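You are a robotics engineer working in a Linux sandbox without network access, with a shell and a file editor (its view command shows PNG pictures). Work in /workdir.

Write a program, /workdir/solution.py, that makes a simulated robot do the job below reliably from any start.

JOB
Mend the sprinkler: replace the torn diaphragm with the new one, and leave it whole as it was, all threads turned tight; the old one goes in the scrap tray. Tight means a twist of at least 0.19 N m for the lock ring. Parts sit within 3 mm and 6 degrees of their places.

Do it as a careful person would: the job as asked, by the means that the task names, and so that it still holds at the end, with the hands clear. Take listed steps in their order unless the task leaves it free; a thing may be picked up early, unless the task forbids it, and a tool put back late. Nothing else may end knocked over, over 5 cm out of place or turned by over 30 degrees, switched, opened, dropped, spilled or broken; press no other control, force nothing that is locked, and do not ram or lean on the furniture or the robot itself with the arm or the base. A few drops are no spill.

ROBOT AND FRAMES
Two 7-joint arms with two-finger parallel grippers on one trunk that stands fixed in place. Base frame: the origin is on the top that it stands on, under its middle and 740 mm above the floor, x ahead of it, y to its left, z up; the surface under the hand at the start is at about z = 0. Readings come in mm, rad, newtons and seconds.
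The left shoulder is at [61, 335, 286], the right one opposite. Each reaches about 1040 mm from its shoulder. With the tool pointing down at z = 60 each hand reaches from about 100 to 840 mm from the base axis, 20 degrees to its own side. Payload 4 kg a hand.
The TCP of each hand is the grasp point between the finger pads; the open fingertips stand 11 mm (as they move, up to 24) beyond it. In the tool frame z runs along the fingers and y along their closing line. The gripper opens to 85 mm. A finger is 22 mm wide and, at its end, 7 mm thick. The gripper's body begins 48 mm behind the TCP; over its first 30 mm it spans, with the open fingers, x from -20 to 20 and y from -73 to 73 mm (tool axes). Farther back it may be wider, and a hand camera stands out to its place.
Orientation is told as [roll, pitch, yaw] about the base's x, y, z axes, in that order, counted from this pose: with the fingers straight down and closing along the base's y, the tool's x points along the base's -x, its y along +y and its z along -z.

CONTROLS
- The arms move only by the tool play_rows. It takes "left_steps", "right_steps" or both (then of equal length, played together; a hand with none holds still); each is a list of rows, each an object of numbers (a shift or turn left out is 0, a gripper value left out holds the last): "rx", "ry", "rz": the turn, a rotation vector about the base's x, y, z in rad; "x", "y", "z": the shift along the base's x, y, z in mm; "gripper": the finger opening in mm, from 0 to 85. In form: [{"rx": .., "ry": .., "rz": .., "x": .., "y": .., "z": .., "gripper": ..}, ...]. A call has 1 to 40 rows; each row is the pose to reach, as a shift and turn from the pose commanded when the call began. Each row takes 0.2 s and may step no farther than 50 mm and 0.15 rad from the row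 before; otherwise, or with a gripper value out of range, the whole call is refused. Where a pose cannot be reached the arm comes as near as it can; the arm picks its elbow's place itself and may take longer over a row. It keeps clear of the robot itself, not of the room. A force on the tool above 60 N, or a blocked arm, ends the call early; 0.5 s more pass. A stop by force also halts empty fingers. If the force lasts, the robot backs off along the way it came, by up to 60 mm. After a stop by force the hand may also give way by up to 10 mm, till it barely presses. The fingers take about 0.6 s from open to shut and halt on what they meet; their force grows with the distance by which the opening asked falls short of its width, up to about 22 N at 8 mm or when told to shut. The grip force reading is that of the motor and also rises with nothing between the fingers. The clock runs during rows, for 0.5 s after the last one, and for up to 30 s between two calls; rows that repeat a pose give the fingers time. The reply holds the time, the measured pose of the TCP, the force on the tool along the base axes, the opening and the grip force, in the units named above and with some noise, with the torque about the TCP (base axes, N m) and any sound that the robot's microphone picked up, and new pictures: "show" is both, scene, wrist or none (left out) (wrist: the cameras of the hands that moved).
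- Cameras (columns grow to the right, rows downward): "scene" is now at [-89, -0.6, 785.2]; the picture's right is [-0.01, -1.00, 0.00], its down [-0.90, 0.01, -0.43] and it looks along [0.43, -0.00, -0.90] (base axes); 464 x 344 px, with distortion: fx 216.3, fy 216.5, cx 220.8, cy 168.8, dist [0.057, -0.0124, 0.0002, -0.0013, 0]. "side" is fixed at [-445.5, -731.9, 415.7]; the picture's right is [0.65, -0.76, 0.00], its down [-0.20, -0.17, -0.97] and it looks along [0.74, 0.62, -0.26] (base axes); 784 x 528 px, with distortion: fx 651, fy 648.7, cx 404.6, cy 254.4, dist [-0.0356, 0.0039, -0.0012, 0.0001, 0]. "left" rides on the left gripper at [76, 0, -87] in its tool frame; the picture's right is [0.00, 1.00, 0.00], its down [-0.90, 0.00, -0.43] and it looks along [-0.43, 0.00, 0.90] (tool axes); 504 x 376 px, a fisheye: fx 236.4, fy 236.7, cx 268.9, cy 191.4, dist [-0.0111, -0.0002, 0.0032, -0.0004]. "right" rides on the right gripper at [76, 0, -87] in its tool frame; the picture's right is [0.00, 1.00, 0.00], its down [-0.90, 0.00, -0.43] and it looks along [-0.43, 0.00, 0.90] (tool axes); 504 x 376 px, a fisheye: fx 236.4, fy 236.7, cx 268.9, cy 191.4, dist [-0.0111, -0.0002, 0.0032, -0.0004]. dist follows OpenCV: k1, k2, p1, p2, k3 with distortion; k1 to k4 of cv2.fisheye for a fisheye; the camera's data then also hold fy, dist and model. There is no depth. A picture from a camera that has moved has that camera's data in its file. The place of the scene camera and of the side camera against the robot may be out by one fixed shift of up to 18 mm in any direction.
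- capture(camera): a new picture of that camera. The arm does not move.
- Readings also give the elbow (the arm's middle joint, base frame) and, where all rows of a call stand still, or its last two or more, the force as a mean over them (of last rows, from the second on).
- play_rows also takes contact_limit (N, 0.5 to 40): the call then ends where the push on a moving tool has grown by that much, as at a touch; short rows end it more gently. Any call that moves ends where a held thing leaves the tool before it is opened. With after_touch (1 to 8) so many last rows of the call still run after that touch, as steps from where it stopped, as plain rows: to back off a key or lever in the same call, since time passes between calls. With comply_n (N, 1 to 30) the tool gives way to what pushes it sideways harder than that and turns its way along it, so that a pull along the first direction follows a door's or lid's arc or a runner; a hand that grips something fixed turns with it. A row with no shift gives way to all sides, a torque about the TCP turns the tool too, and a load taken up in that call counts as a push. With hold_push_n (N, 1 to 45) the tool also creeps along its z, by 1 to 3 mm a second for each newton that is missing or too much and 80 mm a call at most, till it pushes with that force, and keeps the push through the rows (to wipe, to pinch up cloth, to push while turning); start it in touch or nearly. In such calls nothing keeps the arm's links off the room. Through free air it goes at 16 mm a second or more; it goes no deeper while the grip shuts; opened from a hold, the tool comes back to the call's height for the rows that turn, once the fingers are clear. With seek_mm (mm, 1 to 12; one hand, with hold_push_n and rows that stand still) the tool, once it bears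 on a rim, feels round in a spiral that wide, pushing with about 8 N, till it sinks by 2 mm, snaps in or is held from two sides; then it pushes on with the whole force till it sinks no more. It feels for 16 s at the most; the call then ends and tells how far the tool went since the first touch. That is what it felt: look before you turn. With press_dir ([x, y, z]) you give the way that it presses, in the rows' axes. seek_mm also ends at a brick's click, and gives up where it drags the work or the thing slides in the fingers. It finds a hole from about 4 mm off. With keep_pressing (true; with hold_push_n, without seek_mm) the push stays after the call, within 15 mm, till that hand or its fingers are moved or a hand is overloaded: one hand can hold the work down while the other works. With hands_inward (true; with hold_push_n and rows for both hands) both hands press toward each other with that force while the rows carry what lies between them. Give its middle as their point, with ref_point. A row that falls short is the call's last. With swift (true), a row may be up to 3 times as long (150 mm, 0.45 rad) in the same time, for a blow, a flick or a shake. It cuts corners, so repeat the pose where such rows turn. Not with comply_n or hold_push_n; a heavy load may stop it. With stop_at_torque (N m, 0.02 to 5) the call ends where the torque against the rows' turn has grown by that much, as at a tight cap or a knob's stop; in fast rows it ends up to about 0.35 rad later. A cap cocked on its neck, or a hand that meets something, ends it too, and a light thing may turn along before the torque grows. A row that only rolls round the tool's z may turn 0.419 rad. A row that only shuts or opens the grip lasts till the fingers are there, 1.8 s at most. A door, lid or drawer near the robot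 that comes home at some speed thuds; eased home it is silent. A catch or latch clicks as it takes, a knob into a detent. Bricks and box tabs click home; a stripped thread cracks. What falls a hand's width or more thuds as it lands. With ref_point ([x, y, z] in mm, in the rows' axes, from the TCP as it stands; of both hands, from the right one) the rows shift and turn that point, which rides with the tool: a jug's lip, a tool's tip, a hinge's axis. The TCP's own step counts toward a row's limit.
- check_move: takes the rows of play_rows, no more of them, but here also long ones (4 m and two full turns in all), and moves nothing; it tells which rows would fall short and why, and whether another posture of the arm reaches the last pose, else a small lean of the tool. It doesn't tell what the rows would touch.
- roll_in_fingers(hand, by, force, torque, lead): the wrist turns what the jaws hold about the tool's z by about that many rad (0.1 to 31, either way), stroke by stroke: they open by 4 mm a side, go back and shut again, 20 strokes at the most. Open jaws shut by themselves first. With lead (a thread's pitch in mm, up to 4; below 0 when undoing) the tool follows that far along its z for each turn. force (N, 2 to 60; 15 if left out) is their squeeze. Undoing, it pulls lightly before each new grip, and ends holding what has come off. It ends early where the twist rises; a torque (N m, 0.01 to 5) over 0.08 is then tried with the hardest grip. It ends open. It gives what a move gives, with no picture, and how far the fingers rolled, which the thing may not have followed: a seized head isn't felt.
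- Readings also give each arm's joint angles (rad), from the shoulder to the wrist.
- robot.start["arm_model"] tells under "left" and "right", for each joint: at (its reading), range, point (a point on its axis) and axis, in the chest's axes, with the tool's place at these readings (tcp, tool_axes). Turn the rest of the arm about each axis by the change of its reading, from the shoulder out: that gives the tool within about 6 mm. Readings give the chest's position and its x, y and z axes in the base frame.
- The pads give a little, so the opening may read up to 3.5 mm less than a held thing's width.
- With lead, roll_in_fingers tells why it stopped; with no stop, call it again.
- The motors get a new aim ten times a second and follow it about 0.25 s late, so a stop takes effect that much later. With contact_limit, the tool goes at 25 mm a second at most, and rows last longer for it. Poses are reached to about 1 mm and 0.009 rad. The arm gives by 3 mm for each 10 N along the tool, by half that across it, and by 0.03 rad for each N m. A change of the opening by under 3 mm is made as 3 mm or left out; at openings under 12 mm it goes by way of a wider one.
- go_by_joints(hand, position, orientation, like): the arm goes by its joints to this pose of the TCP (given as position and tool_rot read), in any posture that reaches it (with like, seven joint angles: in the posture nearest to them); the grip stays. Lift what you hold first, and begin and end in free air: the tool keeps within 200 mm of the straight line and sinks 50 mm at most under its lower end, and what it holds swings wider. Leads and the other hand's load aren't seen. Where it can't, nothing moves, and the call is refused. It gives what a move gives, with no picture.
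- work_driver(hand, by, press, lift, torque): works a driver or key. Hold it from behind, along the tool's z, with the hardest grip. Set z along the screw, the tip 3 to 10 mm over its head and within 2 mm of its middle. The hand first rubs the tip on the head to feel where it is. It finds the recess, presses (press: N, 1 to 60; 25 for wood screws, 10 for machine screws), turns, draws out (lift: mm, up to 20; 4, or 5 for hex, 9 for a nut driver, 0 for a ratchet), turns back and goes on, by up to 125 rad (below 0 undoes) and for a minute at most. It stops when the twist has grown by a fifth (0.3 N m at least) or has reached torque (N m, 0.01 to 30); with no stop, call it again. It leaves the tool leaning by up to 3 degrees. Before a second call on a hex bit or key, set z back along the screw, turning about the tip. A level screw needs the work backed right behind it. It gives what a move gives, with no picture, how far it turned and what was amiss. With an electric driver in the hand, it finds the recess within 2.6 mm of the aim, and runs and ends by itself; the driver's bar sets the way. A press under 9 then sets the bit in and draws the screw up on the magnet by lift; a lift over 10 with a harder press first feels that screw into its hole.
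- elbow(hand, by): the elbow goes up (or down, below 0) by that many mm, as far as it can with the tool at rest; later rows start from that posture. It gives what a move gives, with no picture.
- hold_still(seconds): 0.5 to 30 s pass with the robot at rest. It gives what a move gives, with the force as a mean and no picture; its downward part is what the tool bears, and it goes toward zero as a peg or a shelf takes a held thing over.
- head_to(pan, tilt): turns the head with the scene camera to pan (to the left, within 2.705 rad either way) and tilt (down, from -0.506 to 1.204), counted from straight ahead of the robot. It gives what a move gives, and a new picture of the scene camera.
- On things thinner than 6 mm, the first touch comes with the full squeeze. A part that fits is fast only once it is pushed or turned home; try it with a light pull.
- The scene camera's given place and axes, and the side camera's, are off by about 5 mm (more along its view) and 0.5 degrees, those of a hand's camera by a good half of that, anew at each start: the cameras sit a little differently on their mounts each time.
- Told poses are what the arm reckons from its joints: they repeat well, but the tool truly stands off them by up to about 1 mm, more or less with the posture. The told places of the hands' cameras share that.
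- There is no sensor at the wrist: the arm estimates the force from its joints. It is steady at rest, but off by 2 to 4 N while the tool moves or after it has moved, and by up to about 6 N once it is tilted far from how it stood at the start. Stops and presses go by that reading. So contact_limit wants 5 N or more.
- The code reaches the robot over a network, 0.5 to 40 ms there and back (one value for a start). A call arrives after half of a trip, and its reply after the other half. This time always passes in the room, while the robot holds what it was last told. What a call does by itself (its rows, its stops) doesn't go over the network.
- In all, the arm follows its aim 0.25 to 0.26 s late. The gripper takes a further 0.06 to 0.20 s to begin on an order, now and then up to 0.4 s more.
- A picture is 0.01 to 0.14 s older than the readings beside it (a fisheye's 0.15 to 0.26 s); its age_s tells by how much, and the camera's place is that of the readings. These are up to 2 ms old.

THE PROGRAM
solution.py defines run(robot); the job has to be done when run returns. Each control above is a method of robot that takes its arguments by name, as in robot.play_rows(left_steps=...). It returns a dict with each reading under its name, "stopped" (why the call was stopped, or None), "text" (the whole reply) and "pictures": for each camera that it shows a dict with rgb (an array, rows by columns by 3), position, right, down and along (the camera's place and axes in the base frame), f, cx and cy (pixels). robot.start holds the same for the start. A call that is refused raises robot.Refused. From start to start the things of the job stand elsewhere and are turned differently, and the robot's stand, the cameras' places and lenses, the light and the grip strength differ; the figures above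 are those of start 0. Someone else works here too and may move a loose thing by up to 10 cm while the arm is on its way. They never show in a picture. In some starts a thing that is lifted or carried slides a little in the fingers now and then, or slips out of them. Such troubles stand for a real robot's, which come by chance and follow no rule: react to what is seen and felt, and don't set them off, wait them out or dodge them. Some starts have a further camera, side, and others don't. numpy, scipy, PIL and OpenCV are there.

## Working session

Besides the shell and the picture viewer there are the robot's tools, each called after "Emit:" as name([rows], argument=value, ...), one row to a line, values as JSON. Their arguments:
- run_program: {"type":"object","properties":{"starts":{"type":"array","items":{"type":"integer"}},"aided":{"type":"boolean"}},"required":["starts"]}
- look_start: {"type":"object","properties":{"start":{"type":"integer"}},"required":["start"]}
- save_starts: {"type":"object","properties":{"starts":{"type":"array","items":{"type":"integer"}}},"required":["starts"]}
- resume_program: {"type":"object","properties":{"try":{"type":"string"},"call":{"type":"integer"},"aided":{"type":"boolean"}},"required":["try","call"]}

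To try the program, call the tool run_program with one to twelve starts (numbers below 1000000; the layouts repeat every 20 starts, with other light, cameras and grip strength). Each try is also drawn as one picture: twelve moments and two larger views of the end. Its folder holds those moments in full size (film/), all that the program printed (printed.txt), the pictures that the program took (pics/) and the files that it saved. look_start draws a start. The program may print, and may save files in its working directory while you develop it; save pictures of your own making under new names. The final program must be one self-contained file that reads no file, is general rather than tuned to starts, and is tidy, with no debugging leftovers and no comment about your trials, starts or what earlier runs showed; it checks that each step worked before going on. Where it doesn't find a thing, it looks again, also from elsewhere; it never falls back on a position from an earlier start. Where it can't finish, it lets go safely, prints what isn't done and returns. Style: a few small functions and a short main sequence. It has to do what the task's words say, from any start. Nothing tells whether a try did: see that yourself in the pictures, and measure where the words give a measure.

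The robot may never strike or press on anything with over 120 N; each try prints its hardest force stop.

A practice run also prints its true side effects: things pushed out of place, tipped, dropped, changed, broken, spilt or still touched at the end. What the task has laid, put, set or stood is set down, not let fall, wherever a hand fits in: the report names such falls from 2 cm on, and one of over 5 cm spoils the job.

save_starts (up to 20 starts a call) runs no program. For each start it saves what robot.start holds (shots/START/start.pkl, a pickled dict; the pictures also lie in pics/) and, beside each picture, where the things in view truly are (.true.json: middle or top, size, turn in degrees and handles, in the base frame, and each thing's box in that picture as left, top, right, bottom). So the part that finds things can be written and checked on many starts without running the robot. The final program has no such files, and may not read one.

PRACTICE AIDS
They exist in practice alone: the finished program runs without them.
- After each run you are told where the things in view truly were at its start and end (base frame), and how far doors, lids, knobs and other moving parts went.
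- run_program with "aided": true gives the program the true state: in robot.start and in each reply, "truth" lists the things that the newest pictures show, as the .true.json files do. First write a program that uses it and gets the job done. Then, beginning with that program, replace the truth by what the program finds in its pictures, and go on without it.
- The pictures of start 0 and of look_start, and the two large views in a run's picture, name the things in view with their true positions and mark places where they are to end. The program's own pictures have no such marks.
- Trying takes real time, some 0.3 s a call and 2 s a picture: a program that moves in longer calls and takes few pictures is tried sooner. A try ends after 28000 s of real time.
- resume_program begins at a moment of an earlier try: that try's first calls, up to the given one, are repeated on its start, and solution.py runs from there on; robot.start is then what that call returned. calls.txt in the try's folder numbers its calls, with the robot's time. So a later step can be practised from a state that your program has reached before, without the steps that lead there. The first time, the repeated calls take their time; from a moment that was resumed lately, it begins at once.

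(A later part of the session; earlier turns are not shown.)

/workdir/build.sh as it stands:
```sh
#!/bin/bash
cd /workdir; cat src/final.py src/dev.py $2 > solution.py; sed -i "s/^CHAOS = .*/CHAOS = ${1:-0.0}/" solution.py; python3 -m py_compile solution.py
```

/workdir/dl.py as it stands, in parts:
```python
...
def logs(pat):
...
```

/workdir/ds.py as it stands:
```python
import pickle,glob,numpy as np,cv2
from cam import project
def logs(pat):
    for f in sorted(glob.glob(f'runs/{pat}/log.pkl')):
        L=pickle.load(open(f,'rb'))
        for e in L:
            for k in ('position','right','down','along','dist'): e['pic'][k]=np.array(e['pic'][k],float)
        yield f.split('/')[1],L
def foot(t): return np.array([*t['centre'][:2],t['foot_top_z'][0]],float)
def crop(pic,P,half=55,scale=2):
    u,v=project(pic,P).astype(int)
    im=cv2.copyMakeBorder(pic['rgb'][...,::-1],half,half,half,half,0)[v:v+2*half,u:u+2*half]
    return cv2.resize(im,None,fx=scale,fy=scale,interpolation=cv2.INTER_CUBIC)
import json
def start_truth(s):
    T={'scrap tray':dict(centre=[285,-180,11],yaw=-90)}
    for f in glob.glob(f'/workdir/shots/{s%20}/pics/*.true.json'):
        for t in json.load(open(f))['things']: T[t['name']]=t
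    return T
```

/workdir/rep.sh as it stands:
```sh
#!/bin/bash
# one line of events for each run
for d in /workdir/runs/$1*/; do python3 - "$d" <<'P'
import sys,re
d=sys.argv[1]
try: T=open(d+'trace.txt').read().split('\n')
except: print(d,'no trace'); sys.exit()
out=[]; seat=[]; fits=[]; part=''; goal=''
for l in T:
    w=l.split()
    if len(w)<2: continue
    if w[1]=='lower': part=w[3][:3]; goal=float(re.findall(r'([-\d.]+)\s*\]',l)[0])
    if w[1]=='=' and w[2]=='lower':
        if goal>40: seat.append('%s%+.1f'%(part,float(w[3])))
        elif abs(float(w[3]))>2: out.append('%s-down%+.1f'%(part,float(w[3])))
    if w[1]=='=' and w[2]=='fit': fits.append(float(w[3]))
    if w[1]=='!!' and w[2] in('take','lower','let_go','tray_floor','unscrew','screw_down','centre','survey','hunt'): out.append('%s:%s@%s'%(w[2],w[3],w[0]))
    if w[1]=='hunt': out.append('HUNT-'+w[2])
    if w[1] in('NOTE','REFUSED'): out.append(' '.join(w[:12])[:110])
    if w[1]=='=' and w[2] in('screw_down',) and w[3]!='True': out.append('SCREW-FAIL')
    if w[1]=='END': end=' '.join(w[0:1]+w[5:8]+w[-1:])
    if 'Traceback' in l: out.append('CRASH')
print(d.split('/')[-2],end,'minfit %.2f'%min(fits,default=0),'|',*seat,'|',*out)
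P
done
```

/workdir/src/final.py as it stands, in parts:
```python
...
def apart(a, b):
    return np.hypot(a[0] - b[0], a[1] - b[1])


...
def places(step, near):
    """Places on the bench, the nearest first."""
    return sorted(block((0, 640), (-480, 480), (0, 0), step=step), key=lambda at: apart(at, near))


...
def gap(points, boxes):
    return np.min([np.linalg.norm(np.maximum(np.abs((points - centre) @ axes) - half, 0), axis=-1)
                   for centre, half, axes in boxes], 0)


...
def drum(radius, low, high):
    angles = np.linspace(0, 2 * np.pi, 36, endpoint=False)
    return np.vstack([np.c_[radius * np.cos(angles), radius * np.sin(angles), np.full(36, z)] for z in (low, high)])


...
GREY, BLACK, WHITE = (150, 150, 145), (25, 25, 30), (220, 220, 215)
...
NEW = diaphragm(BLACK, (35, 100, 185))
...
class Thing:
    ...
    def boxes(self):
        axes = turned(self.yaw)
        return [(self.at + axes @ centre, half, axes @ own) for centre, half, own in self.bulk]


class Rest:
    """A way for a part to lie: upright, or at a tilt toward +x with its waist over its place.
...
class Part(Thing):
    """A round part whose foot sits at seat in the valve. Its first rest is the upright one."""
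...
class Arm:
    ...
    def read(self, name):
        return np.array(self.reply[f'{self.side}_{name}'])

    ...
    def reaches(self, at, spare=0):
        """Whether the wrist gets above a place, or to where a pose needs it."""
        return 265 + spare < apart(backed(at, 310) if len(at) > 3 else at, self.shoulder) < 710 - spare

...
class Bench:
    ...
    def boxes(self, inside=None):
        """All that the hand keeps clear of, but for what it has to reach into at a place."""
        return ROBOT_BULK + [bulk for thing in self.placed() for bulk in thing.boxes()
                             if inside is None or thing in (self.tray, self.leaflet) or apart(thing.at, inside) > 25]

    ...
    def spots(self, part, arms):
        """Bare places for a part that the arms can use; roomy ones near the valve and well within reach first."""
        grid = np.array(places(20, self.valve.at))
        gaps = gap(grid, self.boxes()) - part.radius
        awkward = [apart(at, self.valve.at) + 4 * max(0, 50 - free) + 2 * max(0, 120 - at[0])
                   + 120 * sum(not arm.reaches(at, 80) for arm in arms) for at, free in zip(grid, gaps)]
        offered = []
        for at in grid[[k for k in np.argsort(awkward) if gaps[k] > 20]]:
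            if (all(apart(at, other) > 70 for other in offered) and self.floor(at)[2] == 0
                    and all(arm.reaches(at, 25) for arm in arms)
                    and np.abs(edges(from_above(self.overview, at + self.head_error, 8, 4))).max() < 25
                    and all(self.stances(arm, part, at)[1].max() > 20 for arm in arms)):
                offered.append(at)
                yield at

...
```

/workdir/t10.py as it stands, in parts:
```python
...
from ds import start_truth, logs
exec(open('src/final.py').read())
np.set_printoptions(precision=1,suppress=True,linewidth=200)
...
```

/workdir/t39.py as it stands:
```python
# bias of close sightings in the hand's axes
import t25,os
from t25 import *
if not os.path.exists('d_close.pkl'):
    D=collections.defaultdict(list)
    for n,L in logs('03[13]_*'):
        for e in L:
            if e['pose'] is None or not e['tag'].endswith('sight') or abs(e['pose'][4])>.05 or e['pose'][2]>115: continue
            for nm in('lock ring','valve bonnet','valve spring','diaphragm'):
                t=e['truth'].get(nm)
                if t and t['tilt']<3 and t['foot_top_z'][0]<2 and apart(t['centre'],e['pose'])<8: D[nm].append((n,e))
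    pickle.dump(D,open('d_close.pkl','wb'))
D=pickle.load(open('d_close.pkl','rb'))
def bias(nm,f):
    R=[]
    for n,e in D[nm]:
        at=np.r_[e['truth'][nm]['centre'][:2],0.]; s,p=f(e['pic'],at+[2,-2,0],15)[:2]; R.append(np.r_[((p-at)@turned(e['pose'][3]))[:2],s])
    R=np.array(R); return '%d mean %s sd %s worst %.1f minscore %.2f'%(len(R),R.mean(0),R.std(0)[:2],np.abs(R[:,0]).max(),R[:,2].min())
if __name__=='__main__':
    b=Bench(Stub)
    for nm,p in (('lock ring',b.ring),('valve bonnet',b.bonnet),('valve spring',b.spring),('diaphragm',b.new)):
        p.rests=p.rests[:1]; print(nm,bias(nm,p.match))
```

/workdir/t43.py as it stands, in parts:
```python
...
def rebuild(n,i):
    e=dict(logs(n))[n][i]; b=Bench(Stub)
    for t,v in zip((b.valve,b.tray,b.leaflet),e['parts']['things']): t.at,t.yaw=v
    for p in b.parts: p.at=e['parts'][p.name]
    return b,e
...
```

Emit:
run_program(starts=[120,122,123,124,126,128,130,131,132,133,136,138], aided=true)

```text
start 120: the program ran to its end; ended at 527 s after 301 calls; force stops 0; side effects: none; picture: runs/034_start120/film.png
truly, at the start (base frame, mm): diaphragm middle [126.0, -205.0, 11.0], turned 53.0 degrees; valve bonnet middle [160.0, 20.0, 80.0], turned -90.0 degrees; lock ring middle [160.0, 20.0, 60.0], turned -90.0 degrees; valve scrap top [285.0, -180.0, 4.0], turned -90.0 degrees; leaflet middle [399.0, 142.0, 133.0], turned -101.0 degrees; scrap tray middle [285.0, -180.0, 11.0], turned -90.0 degrees
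truly, at the end (base frame, mm): diaphragm middle [160.0, 20.0, 69.0], turned 167.0 degrees; valve bonnet middle [160.0, 20.0, 80.0], turned -85.0 degrees; lock ring middle [160.0, 20.0, 60.0], turned 46.0 degrees; torn diaphragm middle [286.0, -180.0, 15.0], turned -110.0 degrees; valve scrap top [285.0, -180.0, 4.0], turned -90.0 degrees

start 122: the program ran to its end; ended at 560 s after 335 calls; force stops 0; side effects: none; picture: runs/034_start122/film.png
truly, at the start (base frame, mm): diaphragm middle [45.0, -194.0, 11.0], turned -76.0 degrees; valve bonnet middle [160.0, 20.0, 80.0], turned -90.0 degrees; lock ring middle [160.0, 20.0, 60.0], turned -90.0 degrees; valve scrap top [285.0, -180.0, 4.0], turned -90.0 degrees; leaflet middle [453.0, 60.0, 133.0], turned -90.0 degrees
truly, at the end (base frame, mm): diaphragm middle [160.0, 20.0, 69.0], turned 38.0 degrees; valve bonnet middle [160.0, 20.0, 80.0], turned 147.0 degrees; lock ring middle [160.0, 20.0, 60.0], turned 42.0 degrees; torn diaphragm middle [286.0, -181.0, 15.0], turned -110.0 degrees; valve scrap top [285.0, -181.0, 4.0], turned -90.0 degrees

start 123: the program ran to its end; ended at 495 s after 304 calls; force stops 0; side effects: none; picture: runs/034_start123/film.png
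truly, at the start (base frame, mm): diaphragm middle [230.0, 127.0, 11.0], turned 146.0 degrees; valve bonnet middle [420.0, 40.0, 80.0], turned 180.0 degrees; lock ring middle [420.0, 40.0, 60.0], turned 180.0 degrees; valve scrap top [220.0, -85.0, 4.0], turned 180.0 degrees; leaflet middle [538.0, -237.0, 133.0], turned 172.0 degrees; scrap tray middle [220.0, -85.0, 11.0], turned 180.0 degrees
truly, at the end (base frame, mm): diaphragm middle [420.0, 40.0, 69.0], turned 146.0 degrees; valve bonnet middle [420.0, 40.0, 80.0], turned 174.0 degrees; lock ring middle [420.0, 40.0, 60.0], turned -49.0 degrees; torn diaphragm middle [220.0, -88.0, 15.0], turned -177.0 degrees; valve scrap top [220.0, -85.0, 4.0], turned 180.0 degrees

start 124: the program ran to its end; ended at 555 s after 339 calls; force stops 0; side effects: none; picture: runs/034_start124/film.png
truly, at the start (base frame, mm): diaphragm middle [110.0, -22.0, 11.0], turned 39.0 degrees; valve bonnet middle [260.0, 120.0, 80.0], turned -90.0 degrees; lock ring middle [260.0, 120.0, 60.0], turned -90.0 degrees; valve scrap top [342.0, -119.0, 4.0], turned -74.0 degrees; leaflet middle [570.0, 41.0, 133.0], turned -84.0 degrees; scrap tray middle [342.0, -119.0, 11.0], turned -74.0 degrees
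truly, at the end (base frame, mm): diaphragm middle [260.0, 120.0, 69.0], turned -179.0 degrees; valve bonnet middle [260.0, 120.0, 80.0], turned -90.0 degrees; lock ring middle [260.0, 120.0, 60.0], turned 36.0 degrees; torn diaphragm middle [342.0, -118.0, 15.0], turned -101.0 degrees; valve scrap top [342.0, -119.0, 4.0], turned -74.0 degrees; long divider middle [331.0, -810.0, 24.0], turned -90.0 degrees; long divider middle [298.0, -810.0, 24.0], turned -90.0 degrees; short divider middle [265.0, -810.0, 24.0], turned -90.0 degrees; short divider middle [232.0, -810.0, 24.0], turned -90.0 degrees; slotted block middle [265.0, -810.0, 9.0], turned -90.0 degrees; name plate middle [199.0, -810.0, 25.0], turned -90.0 degrees

start 126: the program ran to its end; ended at 642 s after 387 calls; force stops 0; side effects: none; picture: runs/034_start126/film.png
truly, at the start (base frame, mm): diaphragm middle [155.0, -85.0, 11.0], turned -78.0 degrees; valve bonnet middle [160.0, 120.0, 80.0], turned -90.0 degrees; lock ring middle [160.0, 120.0, 60.0], turned -90.0 degrees; valve scrap top [285.0, -80.0, 4.0], turned -90.0 degrees; leaflet middle [445.0, 257.0, 133.0], turned -94.0 degrees; scrap tray middle [285.0, -80.0, 11.0], turned -90.0 degrees
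truly, at the end (base frame, mm): diaphragm middle [161.0, 120.0, 69.0], turned -125.0 degrees; valve bonnet middle [160.0, 120.0, 80.0], turned -96.0 degrees; lock ring middle [160.0, 120.0, 60.0], turned 39.0 degrees; torn diaphragm middle [285.0, -83.0, 15.0], turned -98.0 degrees; valve scrap top [285.0, -80.0, 4.0], turned -90.0 degrees; long divider middle [231.0, -810.0, 24.0], turned -90.0 degrees

start 128: the program ran to its end; ended at 547 s after 374 calls; force stops 0; side effects: none; picture: runs/034_start128/film.png
truly, at the start (base frame, mm): diaphragm middle [375.0, -18.0, 11.0], turned 102.0 degrees; valve bonnet middle [260.0, 70.0, 80.0], turned -90.0 degrees; lock ring middle [260.0, 70.0, 60.0], turned -90.0 degrees; valve scrap top [385.0, -130.0, 4.0], turned -90.0 degrees; leaflet middle [594.0, 126.0, 133.0], turned -95.0 degrees; scrap tray middle [385.0, -130.0, 11.0], turned -90.0 degrees
truly, at the end (base frame, mm): diaphragm middle [260.0, 70.0, 69.0], turned 174.0 degrees; valve bonnet middle [260.0, 70.0, 80.0], turned -90.0 degrees; lock ring middle [260.0, 70.0, 60.0], turned 36.0 degrees; torn diaphragm middle [383.0, -129.0, 15.0], turned -58.0 degrees; valve scrap top [385.0, -130.0, 4.0], turned -90.0 degrees

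start 130: the program ran to its end; ended at 528 s after 320 calls; force stops 0; side effects: none; picture: runs/034_start130/film.png
truly, at the start (base frame, mm): diaphragm middle [200.0, -131.0, 11.0], turned -171.0 degrees; valve bonnet middle [260.0, 70.0, 80.0], turned -90.0 degrees; lock ring middle [260.0, 70.0, 60.0], turned -90.0 degrees; valve scrap top [385.0, -130.0, 4.0], turned -90.0 degrees; leaflet middle [574.0, 204.0, 133.0], turned -87.0 degrees; scrap tray middle [385.0, -130.0, 11.0], turned -90.0 degrees
truly, at the end (base frame, mm): diaphragm middle [260.0, 69.0, 69.0], turned -153.0 degrees; valve bonnet middle [261.0, 70.0, 80.0], turned -89.0 degrees; lock ring middle [260.0, 70.0, 60.0], turned 39.0 degrees; torn diaphragm middle [385.0, -130.0, 15.0], turned -58.0 degrees; valve scrap top [385.0, -130.0, 4.0], turned -90.0 degrees

start 131: the program ran to its end; ended at 556 s after 336 calls; force stops 0; side effects: none; picture: runs/034_start131/film.png
truly, at the start (base frame, mm): diaphragm middle [94.0, -198.0, 11.0], turned 63.0 degrees; valve bonnet middle [160.0, 120.0, 80.0], turned -90.0 degrees; lock ring middle [160.0, 120.0, 60.0], turned -90.0 degrees; valve scrap top [251.0, -104.0, 4.0], turned 81.0 degrees; leaflet middle [481.0, 172.0, 133.0], turned -81.0 degrees; scrap tray middle [251.0, -104.0, 11.0], turned 81.0 degrees
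truly, at the end (base frame, mm): diaphragm middle [160.0, 120.0, 69.0], turned 33.0 degrees; valve spring middle [160.0, 120.0, 81.0], turned -92.0 degrees; valve bonnet middle [160.0, 120.0, 80.0], turned -97.0 degrees; lock ring middle [160.0, 120.0, 60.0], turned 38.0 degrees; torn diaphragm middle [251.0, -104.0, 15.0], turned -101.0 degrees; valve scrap top [251.0, -104.0, 4.0], turned 81.0 degrees; long divider middle [231.0, -810.0, 24.0], turned -90.0 degrees

start 132: the program ran to its end; ended at 577 s after 342 calls; force stops 0; side effects: none; picture: runs/034_start132/film.png
truly, at the start (base frame, mm): diaphragm middle [96.0, -23.0, 11.0], turned -164.0 degrees; valve bonnet middle [210.0, 20.0, 80.0], turned -90.0 degrees; lock ring middle [210.0, 20.0, 60.0], turned -90.0 degrees; valve scrap top [335.0, -180.0, 4.0], turned -90.0 degrees; leaflet middle [449.0, 121.0, 133.0], turned -96.0 degrees; scrap tray middle [335.0, -180.0, 11.0], turned -90.0 degrees
truly, at the end (base frame, mm): diaphragm middle [210.0, 20.0, 69.0], turned 18.0 degrees; valve bonnet middle [210.0, 20.0, 80.0], turned -95.0 degrees; lock ring middle [210.0, 20.0, 60.0], turned 42.0 degrees; torn diaphragm middle [335.0, -180.0, 15.0], turned -97.0 degrees; valve scrap top [335.0, -180.0, 4.0], turned -90.0 degrees

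start 133: the program ran to its end; ended at 523 s after 316 calls; force stops 0; side effects: none; picture: runs/034_start133/film.png
truly, at the start (base frame, mm): diaphragm middle [305.0, 40.0, 11.0], turned -101.0 degrees; valve bonnet middle [210.0, 70.0, 80.0], turned -90.0 degrees; lock ring middle [210.0, 70.0, 60.0], turned -90.0 degrees; valve scrap top [285.0, -196.0, 4.0], turned 86.0 degrees; leaflet middle [534.0, 85.0, 133.0], turned -86.0 degrees; scrap tray middle [285.0, -196.0, 11.0], turned 86.0 degrees
truly, at the end (base frame, mm): diaphragm middle [210.0, 70.0, 69.0], turned -138.0 degrees; valve bonnet middle [210.0, 70.0, 80.0], turned -92.0 degrees; lock ring middle [210.0, 70.0, 60.0], turned 43.0 degrees; torn diaphragm middle [285.0, -196.0, 15.0], turned -54.0 degrees; valve scrap top [285.0, -196.0, 4.0], turned 86.0 degrees

start 136: the program ran to its end; ended at 591 s after 403 calls; force stops 0; side effects: none; picture: runs/034_start136/film.png
truly, at the start (base frame, mm): diaphragm middle [39.0, -170.0, 11.0], turned -80.0 degrees; valve bonnet middle [110.0, 20.0, 80.0], turned -90.0 degrees; lock ring middle [110.0, 20.0, 60.0], turned -90.0 degrees; valve scrap top [235.0, -180.0, 4.0], turned -90.0 degrees; leaflet middle [429.0, -19.0, 133.0], turned -86.0 degrees
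truly, at the end (base frame, mm): diaphragm middle [110.0, 20.0, 69.0], turned 87.0 degrees; valve bonnet middle [110.0, 20.0, 80.0], turned -94.0 degrees; lock ring middle [110.0, 20.0, 60.0], turned -61.0 degrees; torn diaphragm middle [235.0, -180.0, 15.0], turned -89.0 degrees; valve scrap top [235.0, -180.0, 4.0], turned -90.0 degrees

start 138: the program ran to its end; ended at 757 s after 477 calls; force stops 0; side effects: none; picture: runs/034_start138/film.png
truly, at the start (base frame, mm): diaphragm middle [-5.0, -208.0, 11.0], turned -109.0 degrees; valve bonnet middle [110.0, -30.0, 80.0], turned -90.0 degrees; lock ring middle [110.0, -30.0, 60.0], turned -90.0 degrees; valve scrap top [235.0, -230.0, 4.0], turned -90.0 degrees; leaflet middle [320.0, 86.0, 133.0], turned -94.0 degrees; scrap tray middle [235.0, -230.0, 11.0], turned -90.0 degrees
truly, at the end (base frame, mm): diaphragm middle [110.0, -30.0, 69.0], turned 87.0 degrees; valve bonnet middle [110.0, -30.0, 80.0], turned -88.0 degrees; lock ring middle [110.0, -30.0, 60.0], turned -62.0 degrees; torn diaphragm middle [233.0, -230.0, 15.0], turned -89.0 degrees; valve scrap top [235.0, -230.0, 4.0], turned -90.0 degrees
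```

```bash
cd /workdir; ./rep.sh 034 | cut -c1-300; cat runs/034_start*/printed.txt | head; tail -25 runs/034_start131/trace.txt | cut -c1-160
```

```text
034_start120 526.6 [159.97 20.2 0. left minfit 0.56 | new+0.1 spr-3.3 bon-0.6 loc-6.0 | tor-down+3.5
034_start122 560.0 [159.55 19.44 0. left minfit 0.16 | new-0.3 spr-0.3 bon+0.2 loc+0.0 | take:Lost@350.3 HUNT-bonnet
034_start123 495.3 [419.8 40.3 0. right minfit 0.53 | new+0.7 spr-1.4 bon-0.7 loc-0.8 |
034_start124 555.0 [260.01 120.23 0. left minfit 0.15 | new+0.3 spr-0.7 bon-0.6 loc-0.1 | take:Lost@303.8 HUNT-new
034_start126 641.5 [160.07 119.46 0. right minfit 0.18 | new-0.1 spr-0.3 bon-0.4 loc+4.4 | take:Lost@339.1 HUNT-new
034_start128 547.4 [260.26 70.58 0. left minfit 0.55 | new+0.1 spr-0.6 bon+0.0 loc-0.2 |
034_start130 528.2 [260.17 70.15 0. left minfit 0.58 | new+0.3 spr-0.2 bon-0.6 loc+0.0 | take:Lost@277.8 HUNT-new
034_start131 555.7 [160.21 120.11 0. right minfit 0.55 | new+0.3 spr-1.9 bon-0.2 loc-0.4 | new-down+6.1
034_start132 576.7 [209.95 20.21 0. left minfit 0.61 | new+0.3 spr-0.4 bon-0.4 loc-0.2 |
034_start133 522.9 [209.77 70.14 0. left minfit 0.55 | new+3.8 new+0.0 spr-2.5 bon-0.1 loc+0.1 |
034_start136 591.1 [110.25 20.49 0. left minfit 0.51 | new+0.0 spr-2.6 bon-0.5 loc-0.4 |
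034_start138 757.1 [110.28 -30.06 0. left minfit 0.48 | new+3.9 new-0.1 spr-2.1 bon-0.5 loc+0.1 | bon-down+38.6 new-down+38.9
 483.7     . #307 0.0   [160.4 120.1  79.1] yaw 0.014 w 60.0 F [-0.9 -0.6  0.2] Tz -0.07
 488.6     . #308 [0.42]   [159.8 120.3  77.7] yaw -2.990 w 60.0 F [0.5 0.  0.4] Tz -0.07
 489.7     . #309 72.0   [159.8 120.3  77.7] yaw -2.990 w 72.0 F [ 0.4 -0.1  0.1] Tz -0.13
 496.1     . #311 0.0   [159.8 120.2  77.1] yaw 0.012 w 59.2 F [-1.6 -0.6  0.7] Tz -0.06
 501.0     . #312 [0.42]   [160.  120.1  75.8] yaw -2.992 w 59.2 F [-1.   0.1  1.1] Tz -0.14
 502.1     . #313 72.0   [160.  120.1  75.8] yaw -2.992 w 72.4 F [-1.2  0.2  1.2] Tz -0.13
 508.8     . #315 0.0   [160.4 120.1  76.3] yaw 0.011 w 59.6 F [-0.7 -0.8  0.3] Tz -0.2
 516.5     . #316 [0.42]   [160.  120.1  74.7] yaw -2.993 w 59.6 F [-0.2  0.3  0.5] Tz -0.35
 517.6     . #317 72.0   [160.  120.1  74.7] yaw -2.993 w 72.8 F [-0.4  0.2  0.4] Tz -0.34
 524.3     . #319 0.0   [160.  120.   74.6] yaw 0.009 w 60.0 F [-1.3 -0.4 -0.1] Tz -0.16
 530.8     . #320 [0.42]   [159.9 120.3  73.2] yaw -2.992 w 60.0 F [0.3 0.  1.2] Tz -0.06
 531.9     . #321 72.0   [159.9 120.3  73.2] yaw -2.992 w 72.0 F [0.2 0.  1.3] Tz -0.08
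 538.6     . #323 0.0   [159.8 120.2  73.5] yaw 0.010 w 58.8 F [-0.4  0.6 -0.8] Tz -0.02
 540.5     . #324 [0.42]  STOP the torque grew by the [159.7 120.3  73.2] yaw -0.721 w 59.2 F [-0.3 -0.1  0.3] Tz -0.39
 540.5     twist_home right [160.21 120.11  58.  ] 3.29
 541.2       . #325    [159.7 120.3  73.2] yaw -0.722 w 59.2 F [-0.2 -0.1  0.1] Tz 0.05
 541.9       . #326    [159.7 120.4  73.2] yaw -0.729 w 59.2 F [ 1.2 -0.1  0.1] Tz 0.56
 541.9     = twist_home True
 543.0     . #327 72.0   [159.7 120.3  73.2] yaw -0.756 w 72.4 F [-0.6  0.   0.5] Tz -0.31
 543.0   = screw_down True
 544.9   PIC 22 #330 right dia[160, 120, 58] spr[160, 120, 73] bon[160, 120, 61] rin[160, 120, 50] torn[251, -104, 4] tra[251, -104, 0]
 544.9   = fit 0.77 [160.06 120.41   0.  ]
 544.9 leave 
 546.8   = way_out ([160.21 120.11 165.     5.52   0.     0.  ],[160.   120.   165.     5.52   0.     0.  ])
 555.7 END cpu 16 valve [160.21 120.11   0.  ] squint [array([3.51, 0.64, 0.  ]), array([0., 0., 0.])] right
```

View /workdir/runs/034_start131/film.png

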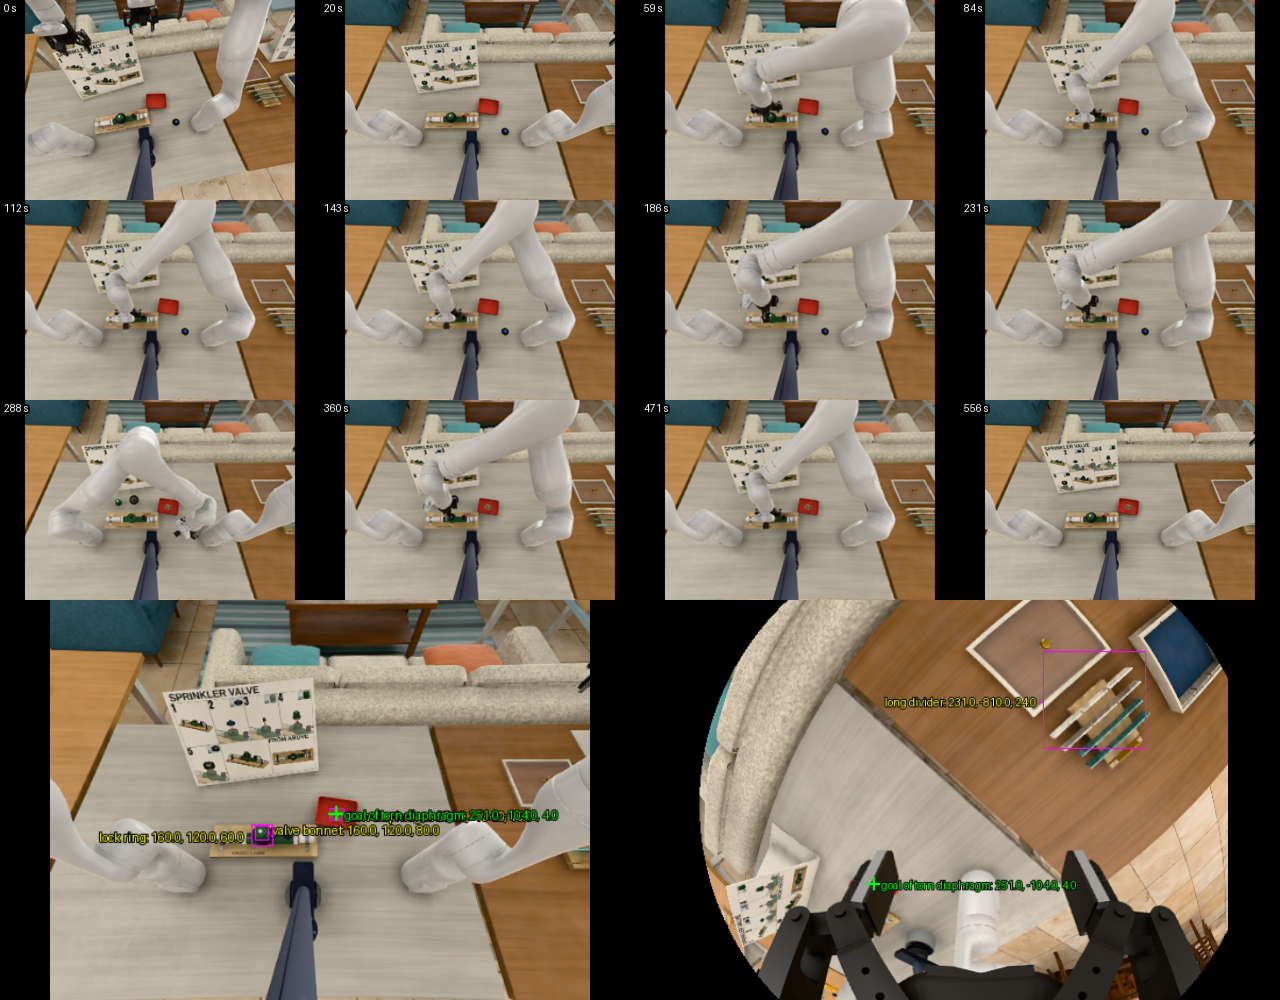

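```bash
cd /workdir && grep -B9 -A4 "lower 38" runs/034_start138/trace.txt | cut -c1-190; sed -n 168,172p runs/033_start118/calls.txt | cut -c1-330; grep -B8 -A6 "lower -6" runs/034_start120/trace.txt | cut -c1-170
```

```text
 236.6   take  bonnet (left,right)
 237.7     VIA [ 359.67 -220.9   165.      2.52   -0.     -0.  ] [ 280.   -240.    165.      2.91    0.      0.  ] [110.28 -30.06 165.     2.91   0.     0.  ]
 246.6     . #157 [10]   [110.5 -30.   96.2] yaw 2.911 w 48.0 F [ 2.5 -0.8  0.8] Tz 0.32
 249.9   = take (left,0.00)
 249.9   lay_aside  left bonnet (left) 0.00
 249.9     lower  left bonnet [600.  20.   0.] 0.00
 251.9       = way_out ([600.    20.   165.     2.92   0.     0.  ],[520.    80.   165.     2.92   0.     0.  ])
 265.8       = way_out ([110.28 -30.06 165.     2.91   0.     0.  ],[120.   -40.   165.     2.91   0.     0.  ])
 279.7       . #173 [6]  STOP the force on the tool  [600.2  19.4  73.6] yaw 2.916 w 34.7 F [ 2.9 -2.   2.9] Tz 0.18
 279.7     = lower 38.60
 279.7     lower  left bonnet [ 460. -180.    0.] 0.00
 289.3       . #179 [6]  STOP the force on the tool  [ 460.1 -180.5   34.2] yaw 2.988 w 34.7 F [ 0.4 -2.7  2.8] Tz 0.26
 289.3     = lower -0.80
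 289.3     let_go  left bonnet [ 460. -180.    0.]
--
 381.0     VIA [  -4.55 -208.28  165.     -0.5     0.      0.  ] [ 80.  -80.  165.   -0.5   0.    0. ] [110.28 -30.06 165.     2.91   0.     0.  ]
 391.2     POSTURE 0.72 [ 1.69  0.32  0.33  2.   -0.14  0.84 -1.04] [ 1.13  0.35 -0.39  1.98  0.17  0.85 -1.38] left
 395.8     . #253 [6]  STOP the force on the tool  [110.3 -30.5  91.4] yaw 2.908 w 12.7 F [ 1.5 -1.5 -2.1] Tz 0.24
 395.8   = lower 3.90
 395.8   lay_aside  left new diaphragm (left) 0.00
 395.8     lower  left new diaphragm [600.  20.   0.] 0.00
 397.5       = way_out ([600.    20.   165.     2.92   0.     0.  ],[520.    80.   165.     2.92   0.     0.  ])
 412.0       = way_out ([110.9  -30.1  164.1    2.91  -0.    -0.  ],[120.   -40.   165.     2.91   0.     0.  ])
 425.5       . #266 [6]  STOP the force on the tool  [599.2  19.7  68.4] yaw 2.922 w 12.7 F [ 0.8 -1.3  1.2] Tz 0.35
 425.5     = lower 38.90
 425.5     lower  left new diaphragm [420. 380.   0.] 0.00
 426.9       VIA [599.44  19.45 165.     2.92  -0.    -0.  ] [480.   360.   165.     2.65   0.     0.  ] [420.   380.   165.     2.38   0.     0.  ]
 437.6       . #273 [6]  STOP the force on the tool  [419.4 380.1  30.6] yaw 2.381 w 12.7 F [ 1.2 -1.   1.7] Tz 0.11
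 437.6     = lower 1.10
168 275.4 s play_rows
169 276.5 s play_rows
170 277.6 s play_rows
171 278.9 s play_rows
172 281.0 s play_rows
 401.7         PIC 18 #241 left dia[160, 20, 58] bon[160, 20, 61] rin[420, -160, 0] torn[286, -180, 4] tra[285, -180, 0]
 401.7         = fit 0.87 [ 420.31 -160.73    0.  ] 
 404.9       . #243 [10]   [ 420.2 -161.    22. ] yaw 2.351 w 84.4 F [-0.8 -0.7 -0.4] Tz 0.27
 415.6     = take (left,0.00)
 415.6     lower  left lock ring [159.97  20.2   58.  ]
 416.4       VIA [ 420.31 -160.73  165.      0.85    0.      0.  ] [ 360.   -160.    165.      0.92    0.      0.  ] [159.97  20.2  165.     0.98   0.     0.  ]
 423.9       POSTURE 0.51 [ 0.55  0.38 -0.9   2.08  0.39  0.86  0.48] [ 0.93  0.27 -0.39  2.09  0.14  0.81  0.75] left
 429.1       . #256 [6]   [160.1  20.3  74. ] yaw 0.979 w 58.8 F [-0.5 -1.3  0. ] Tz 0.11
 429.1     = lower -6.00
 429.1     let_go  left lock ring [159.97  20.2   58.  ]
 430.7       . #257 72.0   [160.5  20.3  73.2] yaw 0.979 w 72.0 F [-0.6 -0.8  0.2] Tz 0.2
 430.7       sight  left lock ring [159.97  20.2   74.     0.98   0.     0.  ]
 432.7         PIC 19 #260 left dia[160, 20, 58] bon[160, 20, 61] rin[160, 20, 58] torn[286, -180, 4] tra[285, -180, 0]
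 432.7         = fit 0.80 [159.69  20.45  58.  ] 
 432.7   screw_down 
```

View /workdir/runs/034_start138/film.png

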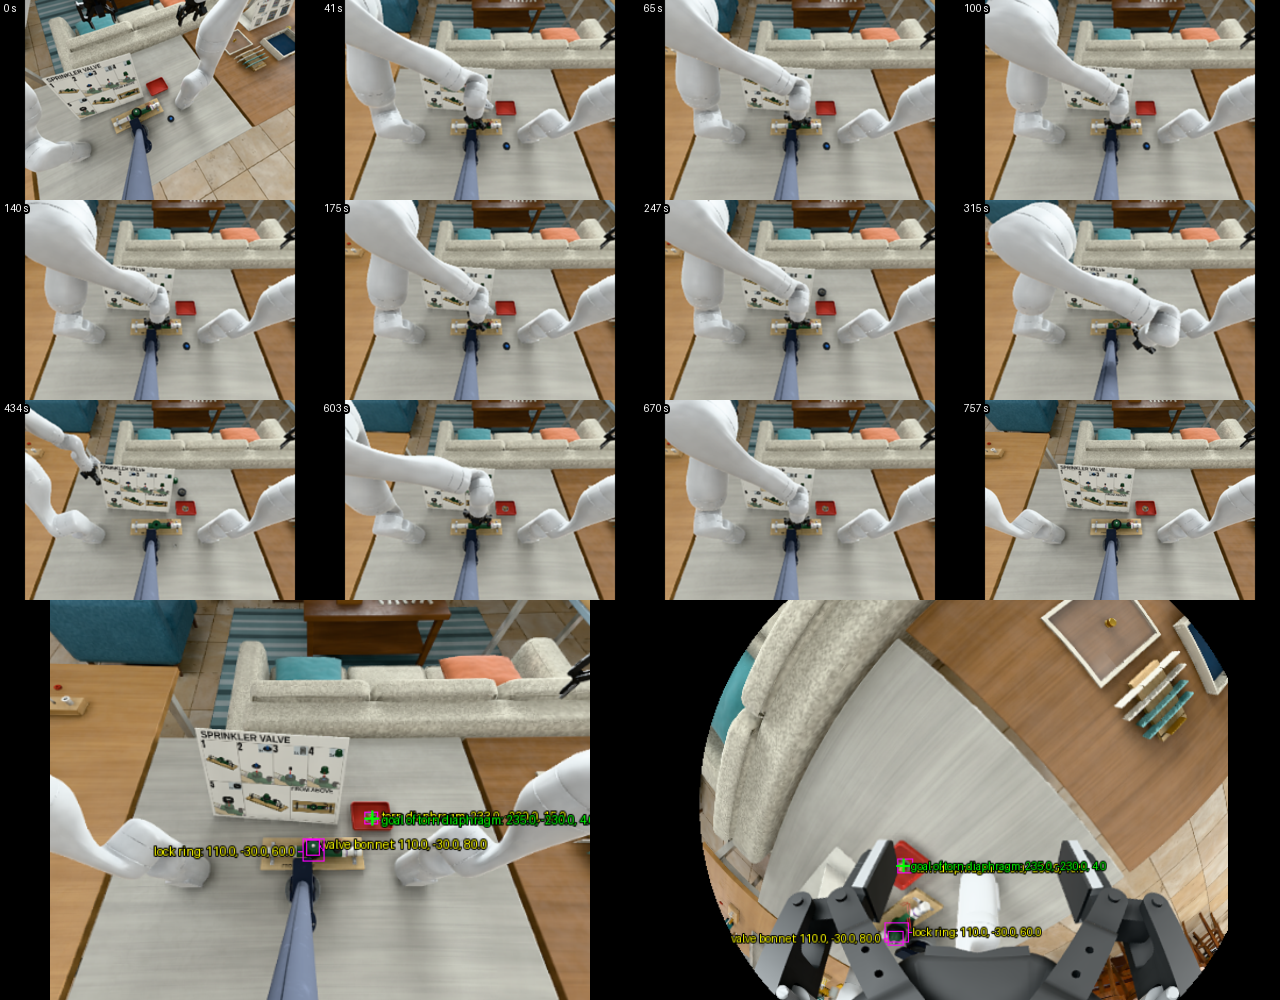

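```bash
cd /workdir && python3 - <<'E'
s=open('src/final.py').read()
def rep(a,b):
    global s
    assert s.count(a)==1,a
    s=s.replace(a,b)
rep('''        """Bare places for a part that the arms can use; roomy ones near the valve and well within reach first."""
        grid = np.array(places(20, self.valve.at))
        gaps = gap(grid, self.boxes()) - part.radius
        awkward = [apart(at, self.valve.at) + 4 * max(0, 50 - free) + 2 * max(0, 120 - at[0])
                   + 120 * sum(not arm.reaches(at, 80) for arm in arms) for at, free in zip(grid, gaps)]
''','''        """Bare places for a part that the arms can use: first those that are near, roomy, in view and in easy reach."""
        grid = np.array(places(20, self.valve.at))
        gaps = gap(grid, self.boxes()) - part.radius
        hidden = gap(np.linspace(grid, self.overview['position']), self.leaflet.boxes()).min(0) < 10
        awkward = 300 * hidden + [apart(at, self.valve.at) + 4 * max(0, 50 - free) + 2 * max(0, 120 - at[0])
                                  + 120 * sum(not arm.reaches(at, 80) for arm in arms) for at, free in zip(grid, gaps)]
''')
open('src/final.py','w').write(s)
E
awk 'length>120{print FILENAME": "FNR}' src/final.py
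cat > t47.py <<'E'
from t43 import *
b,e=rebuild('034_start138',9); b.overview=dict(logs('034_start138'))['034_start138'][0]['pic']
print([ (p.name,p.at) for p in b.parts]); b.new.at=None
print([at[:2].astype(int).tolist() for at in islice(b.spots(b.new,b.arms[:1]),12)])
E
python3 t47.py; (python3 t10.py 0 1 2 3 4 5 6 7 8 9 > o10a.txt &); python3 t10.py 10 11 12 13 14 15 16 17 18 19 > o10b.txt; sleep 5; cat o10a.txt o10b.txt | sed 's/via\[[^]]*\]/v/g' | grep -n "FAIL\|^0\|^2\|^12\|^16\|^18"
```

```text
[('lock ring', array([ 359.93, -221.44,    0.  ])), ('bonnet', array([ 459.36, -180.41,    0.  ])), ('spring', array([   0., -140.,    0.])), ('torn diaphragm', array([110.18, -31.32,  58.  ])), ('new diaphragm', array([  -3.12, -208.04,    0.  ]))]
[[420, 380], [640, 100], [380, 460], [480, 420], [640, -20], [540, 460], [540, -60], [600, 40], [520, 320], [640, 280]]
1:0 left [-1.5  1.5] l:loc[420, -160] v v l:bon[40, -120] l:spr[200, -220] x0.2 x0.6 x1.5 v x1.4 v 6s
3:2 left [-1.5  1.5] l:loc[280, 20] l:bon[280, -60] l:spr[180, -220] v x0.2 x0.8 x1.5 x1.5 3s
13:12 left [-1.5  1.5] l:loc[200, -240] l:bon[100, -120] l:spr[300, 80] x0.0 r:new[460, -180] lean0.35 v x1.5 v x0.2 x1.5 x1.4 5s
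17:16 left [-0.3  0.4] l:loc[240, 20] l:bon[220, -60] l:spr[260, 100] x0.3 x1.5 x1.5 x1.5 3s
19:18 left [-0.6  0.3] l:loc[360, -220] v v l:bon[460, -180] v v l:spr[0, -140] v x0.0 v x1.5 v x1.5 v v x1.5 v 23s
```

```bash
cd /workdir && sed -i "s/03\[13\]_\*/03[134]_*/" t39.py && rm d_close.pkl && cat > t41.py <<'E'
from t39 import *
B=(35,100,185)
for nm,S in (('base',NEW),('0-4',[(drum(22,0,4),BLACK),(drum(6,3,15),B),(drum(4,15,22),B)]),('0-4.5',[(drum(22,0,4.5),BLACK),(drum(6,3,15),B),(drum(4,15,22),B)]),('1-4',[(drum(22,1,4),BLACK),(drum(6,4,15),B),(drum(4,15,22),B)])):
    p=Part('n',58,Rest(S,12,29.5)); print(nm,bias('diaphragm',p.match))
b=Bench(Stub); b.spring.rests=b.spring.rests[:1]; print(bias('valve spring',b.spring.match))
E
python3 t41.py; for r in 031_start70 031_start73 031_start76 033_start101 033_start109 034_start133 034_start138 034_start120 034_start122 034_start136; do echo $r; grep -A14 "bring  new diaphragm valve" runs/$r/trace.txt | grep "swing\|fit\|PIC\|lower" | sed 's/bon\[.*//' | cut -c1-90 | tr -s ' ' | tr '\n' '|'; echo; done
```

```text
base 69 mean [0.55 0.03 0.87] sd [0.82 0.54] worst 2.6 minscore 0.79
0-4 69 mean [0.28 0.03 0.86] sd [0.82 0.54] worst 2.8 minscore 0.77
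0-4.5 69 mean [0.14 0.04 0.85] sd [0.82 0.54] worst 2.9 minscore 0.76
1-4 69 mean [0.64 0.03 0.86] sd [0.83 0.54] worst 2.6 minscore 0.79
80 mean [ 0.14 -0.03  0.84] sd [0.7  0.76] worst 2.6 minscore 0.74
031_start70
 255.6 = swing (-0.08,1.57)| 267.9 PIC 12 #160 left dia[200, -131, 0] spr[160, -20, 0] | 267.9 = fit 0.87 [ 200.59 -131.17 0. ] | 278.9 lower left new diaphragm [260.09 69.88 58. ]| 288.7 = lower 3.20| 288.7 lower left new diaphragm [ 120. -100. 0.] 0.00|
031_start73
 254.6 = swing (2.13,3.63)| 264.1 PIC 12 #160 left dia[305, 40, 0] spr[380, 20, 0] | 264.1 = fit 0.86 [304.12 38.86 0. ] | 264.1 = swing (2.12,2.12)| 272.5 PIC 13 #167 left dia[305, 40, 0] spr[380, 20, 0] | 272.5 = fit 0.87 [304.24 39.69 0. ] | 282.7 lower left new diaphragm [210.3 69.89 58. ]|
031_start76
 368.2 = swing (3.18,3.63)| 374.8 PIC 12 #263 left dia[39, -170, 0] | 374.8 = fit 0.87 [ 38.78 -170.46 0. ] | 386.1 lower left new diaphragm [110.05 19.56 58. ]| 394.1 = lower 3.60| 394.1 lower left new diaphragm [420. 280. 0.] 0.00|
033_start101
 258.7 = swing (-0.89,1.51)| 266.3 PIC 12 #161 left dia[171, -133, 0] | 266.3 = fit 0.83 [ 171.49 -131.51 0. ] | 278.6 lower left new diaphragm [259.9 120.35 58. ]| 288.5 = lower 2.90| 288.5 lower left new diaphragm [140. -60. 0.] 0.00| 298.6 = lower 0.70|
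033_start109
 258.4 = swing (-0.06,0.24)| 269.5 PIC 12 #161 left dia[130, -79, 0] | 269.5 = fit 0.82 [130.31 -78.87 0. ] | 279.8 lower left new diaphragm [309.74 69.91 58. ]| 290.7 = lower 3.70| 290.7 lower left new diaphragm [ 300. -180. 0.] 0.00|
034_start133
 246.9 = swing (2.13,3.63)| 254.9 PIC 9 #150 left dia[305, 40, 0] | 254.9 = fit 0.88 [303.65 39.24 0. ] | 266.7 lower left new diaphragm [209.77 70.14 58. ]| 276.0 = lower 3.80| 276.0 lower left new diaphragm [360. 40. 0.] 0.00|
034_start138
 351.6 = swing (-0.50,-0.50)| 369.3 PIC 12 #237 left dia[-5, -208, 0] spr[0, -140, 0] | 369.3 = fit 0.83 [ -4.55 -208.28 0. ] | 380.2 lower left new diaphragm [110.28 -30.06 58. ]| 395.8 = lower 3.90|
034_start120
 279.6 = swing (-1.00,-1.00)| 289.6 PIC 12 #165 left dia[126, -205, 0] spr[201, -281, 0] | 289.6 = fit 0.89 [ 126.84 -205.2 0. ] | 300.7 lower left new diaphragm [159.97 20.2 58. ]| 312.7 = lower 0.10| 315.8 PIC 13 #183 left dia[160, 20, 58] spr[201, -281, 0] |
034_start122
 268.8 = swing (-1.17,-0.87)| 278.4 PIC 12 #162 left dia[45, -194, 0] | 278.4 = fit 0.88 [ 44.2 -194.88 0. ] | 288.7 lower left new diaphragm [159.55 19.44 58. ]| 299.8 = lower -0.30| 302.8 PIC 13 #180 left dia[160, 20, 58] spr[181, -219, 0] |
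034_start136
 310.6 = swing (0.03,0.63)| 324.8 PIC 12 #221 left dia[39, -170, 0] | 324.8 = fit 0.82 [ 40.31 -169.7 0. ] | 335.9 lower left new diaphragm [110.25 20.49 58. ]| 350.0 = lower 0.00|
```

```bash
cd /workdir && ./build.sh && echo built
```

```text
built
```

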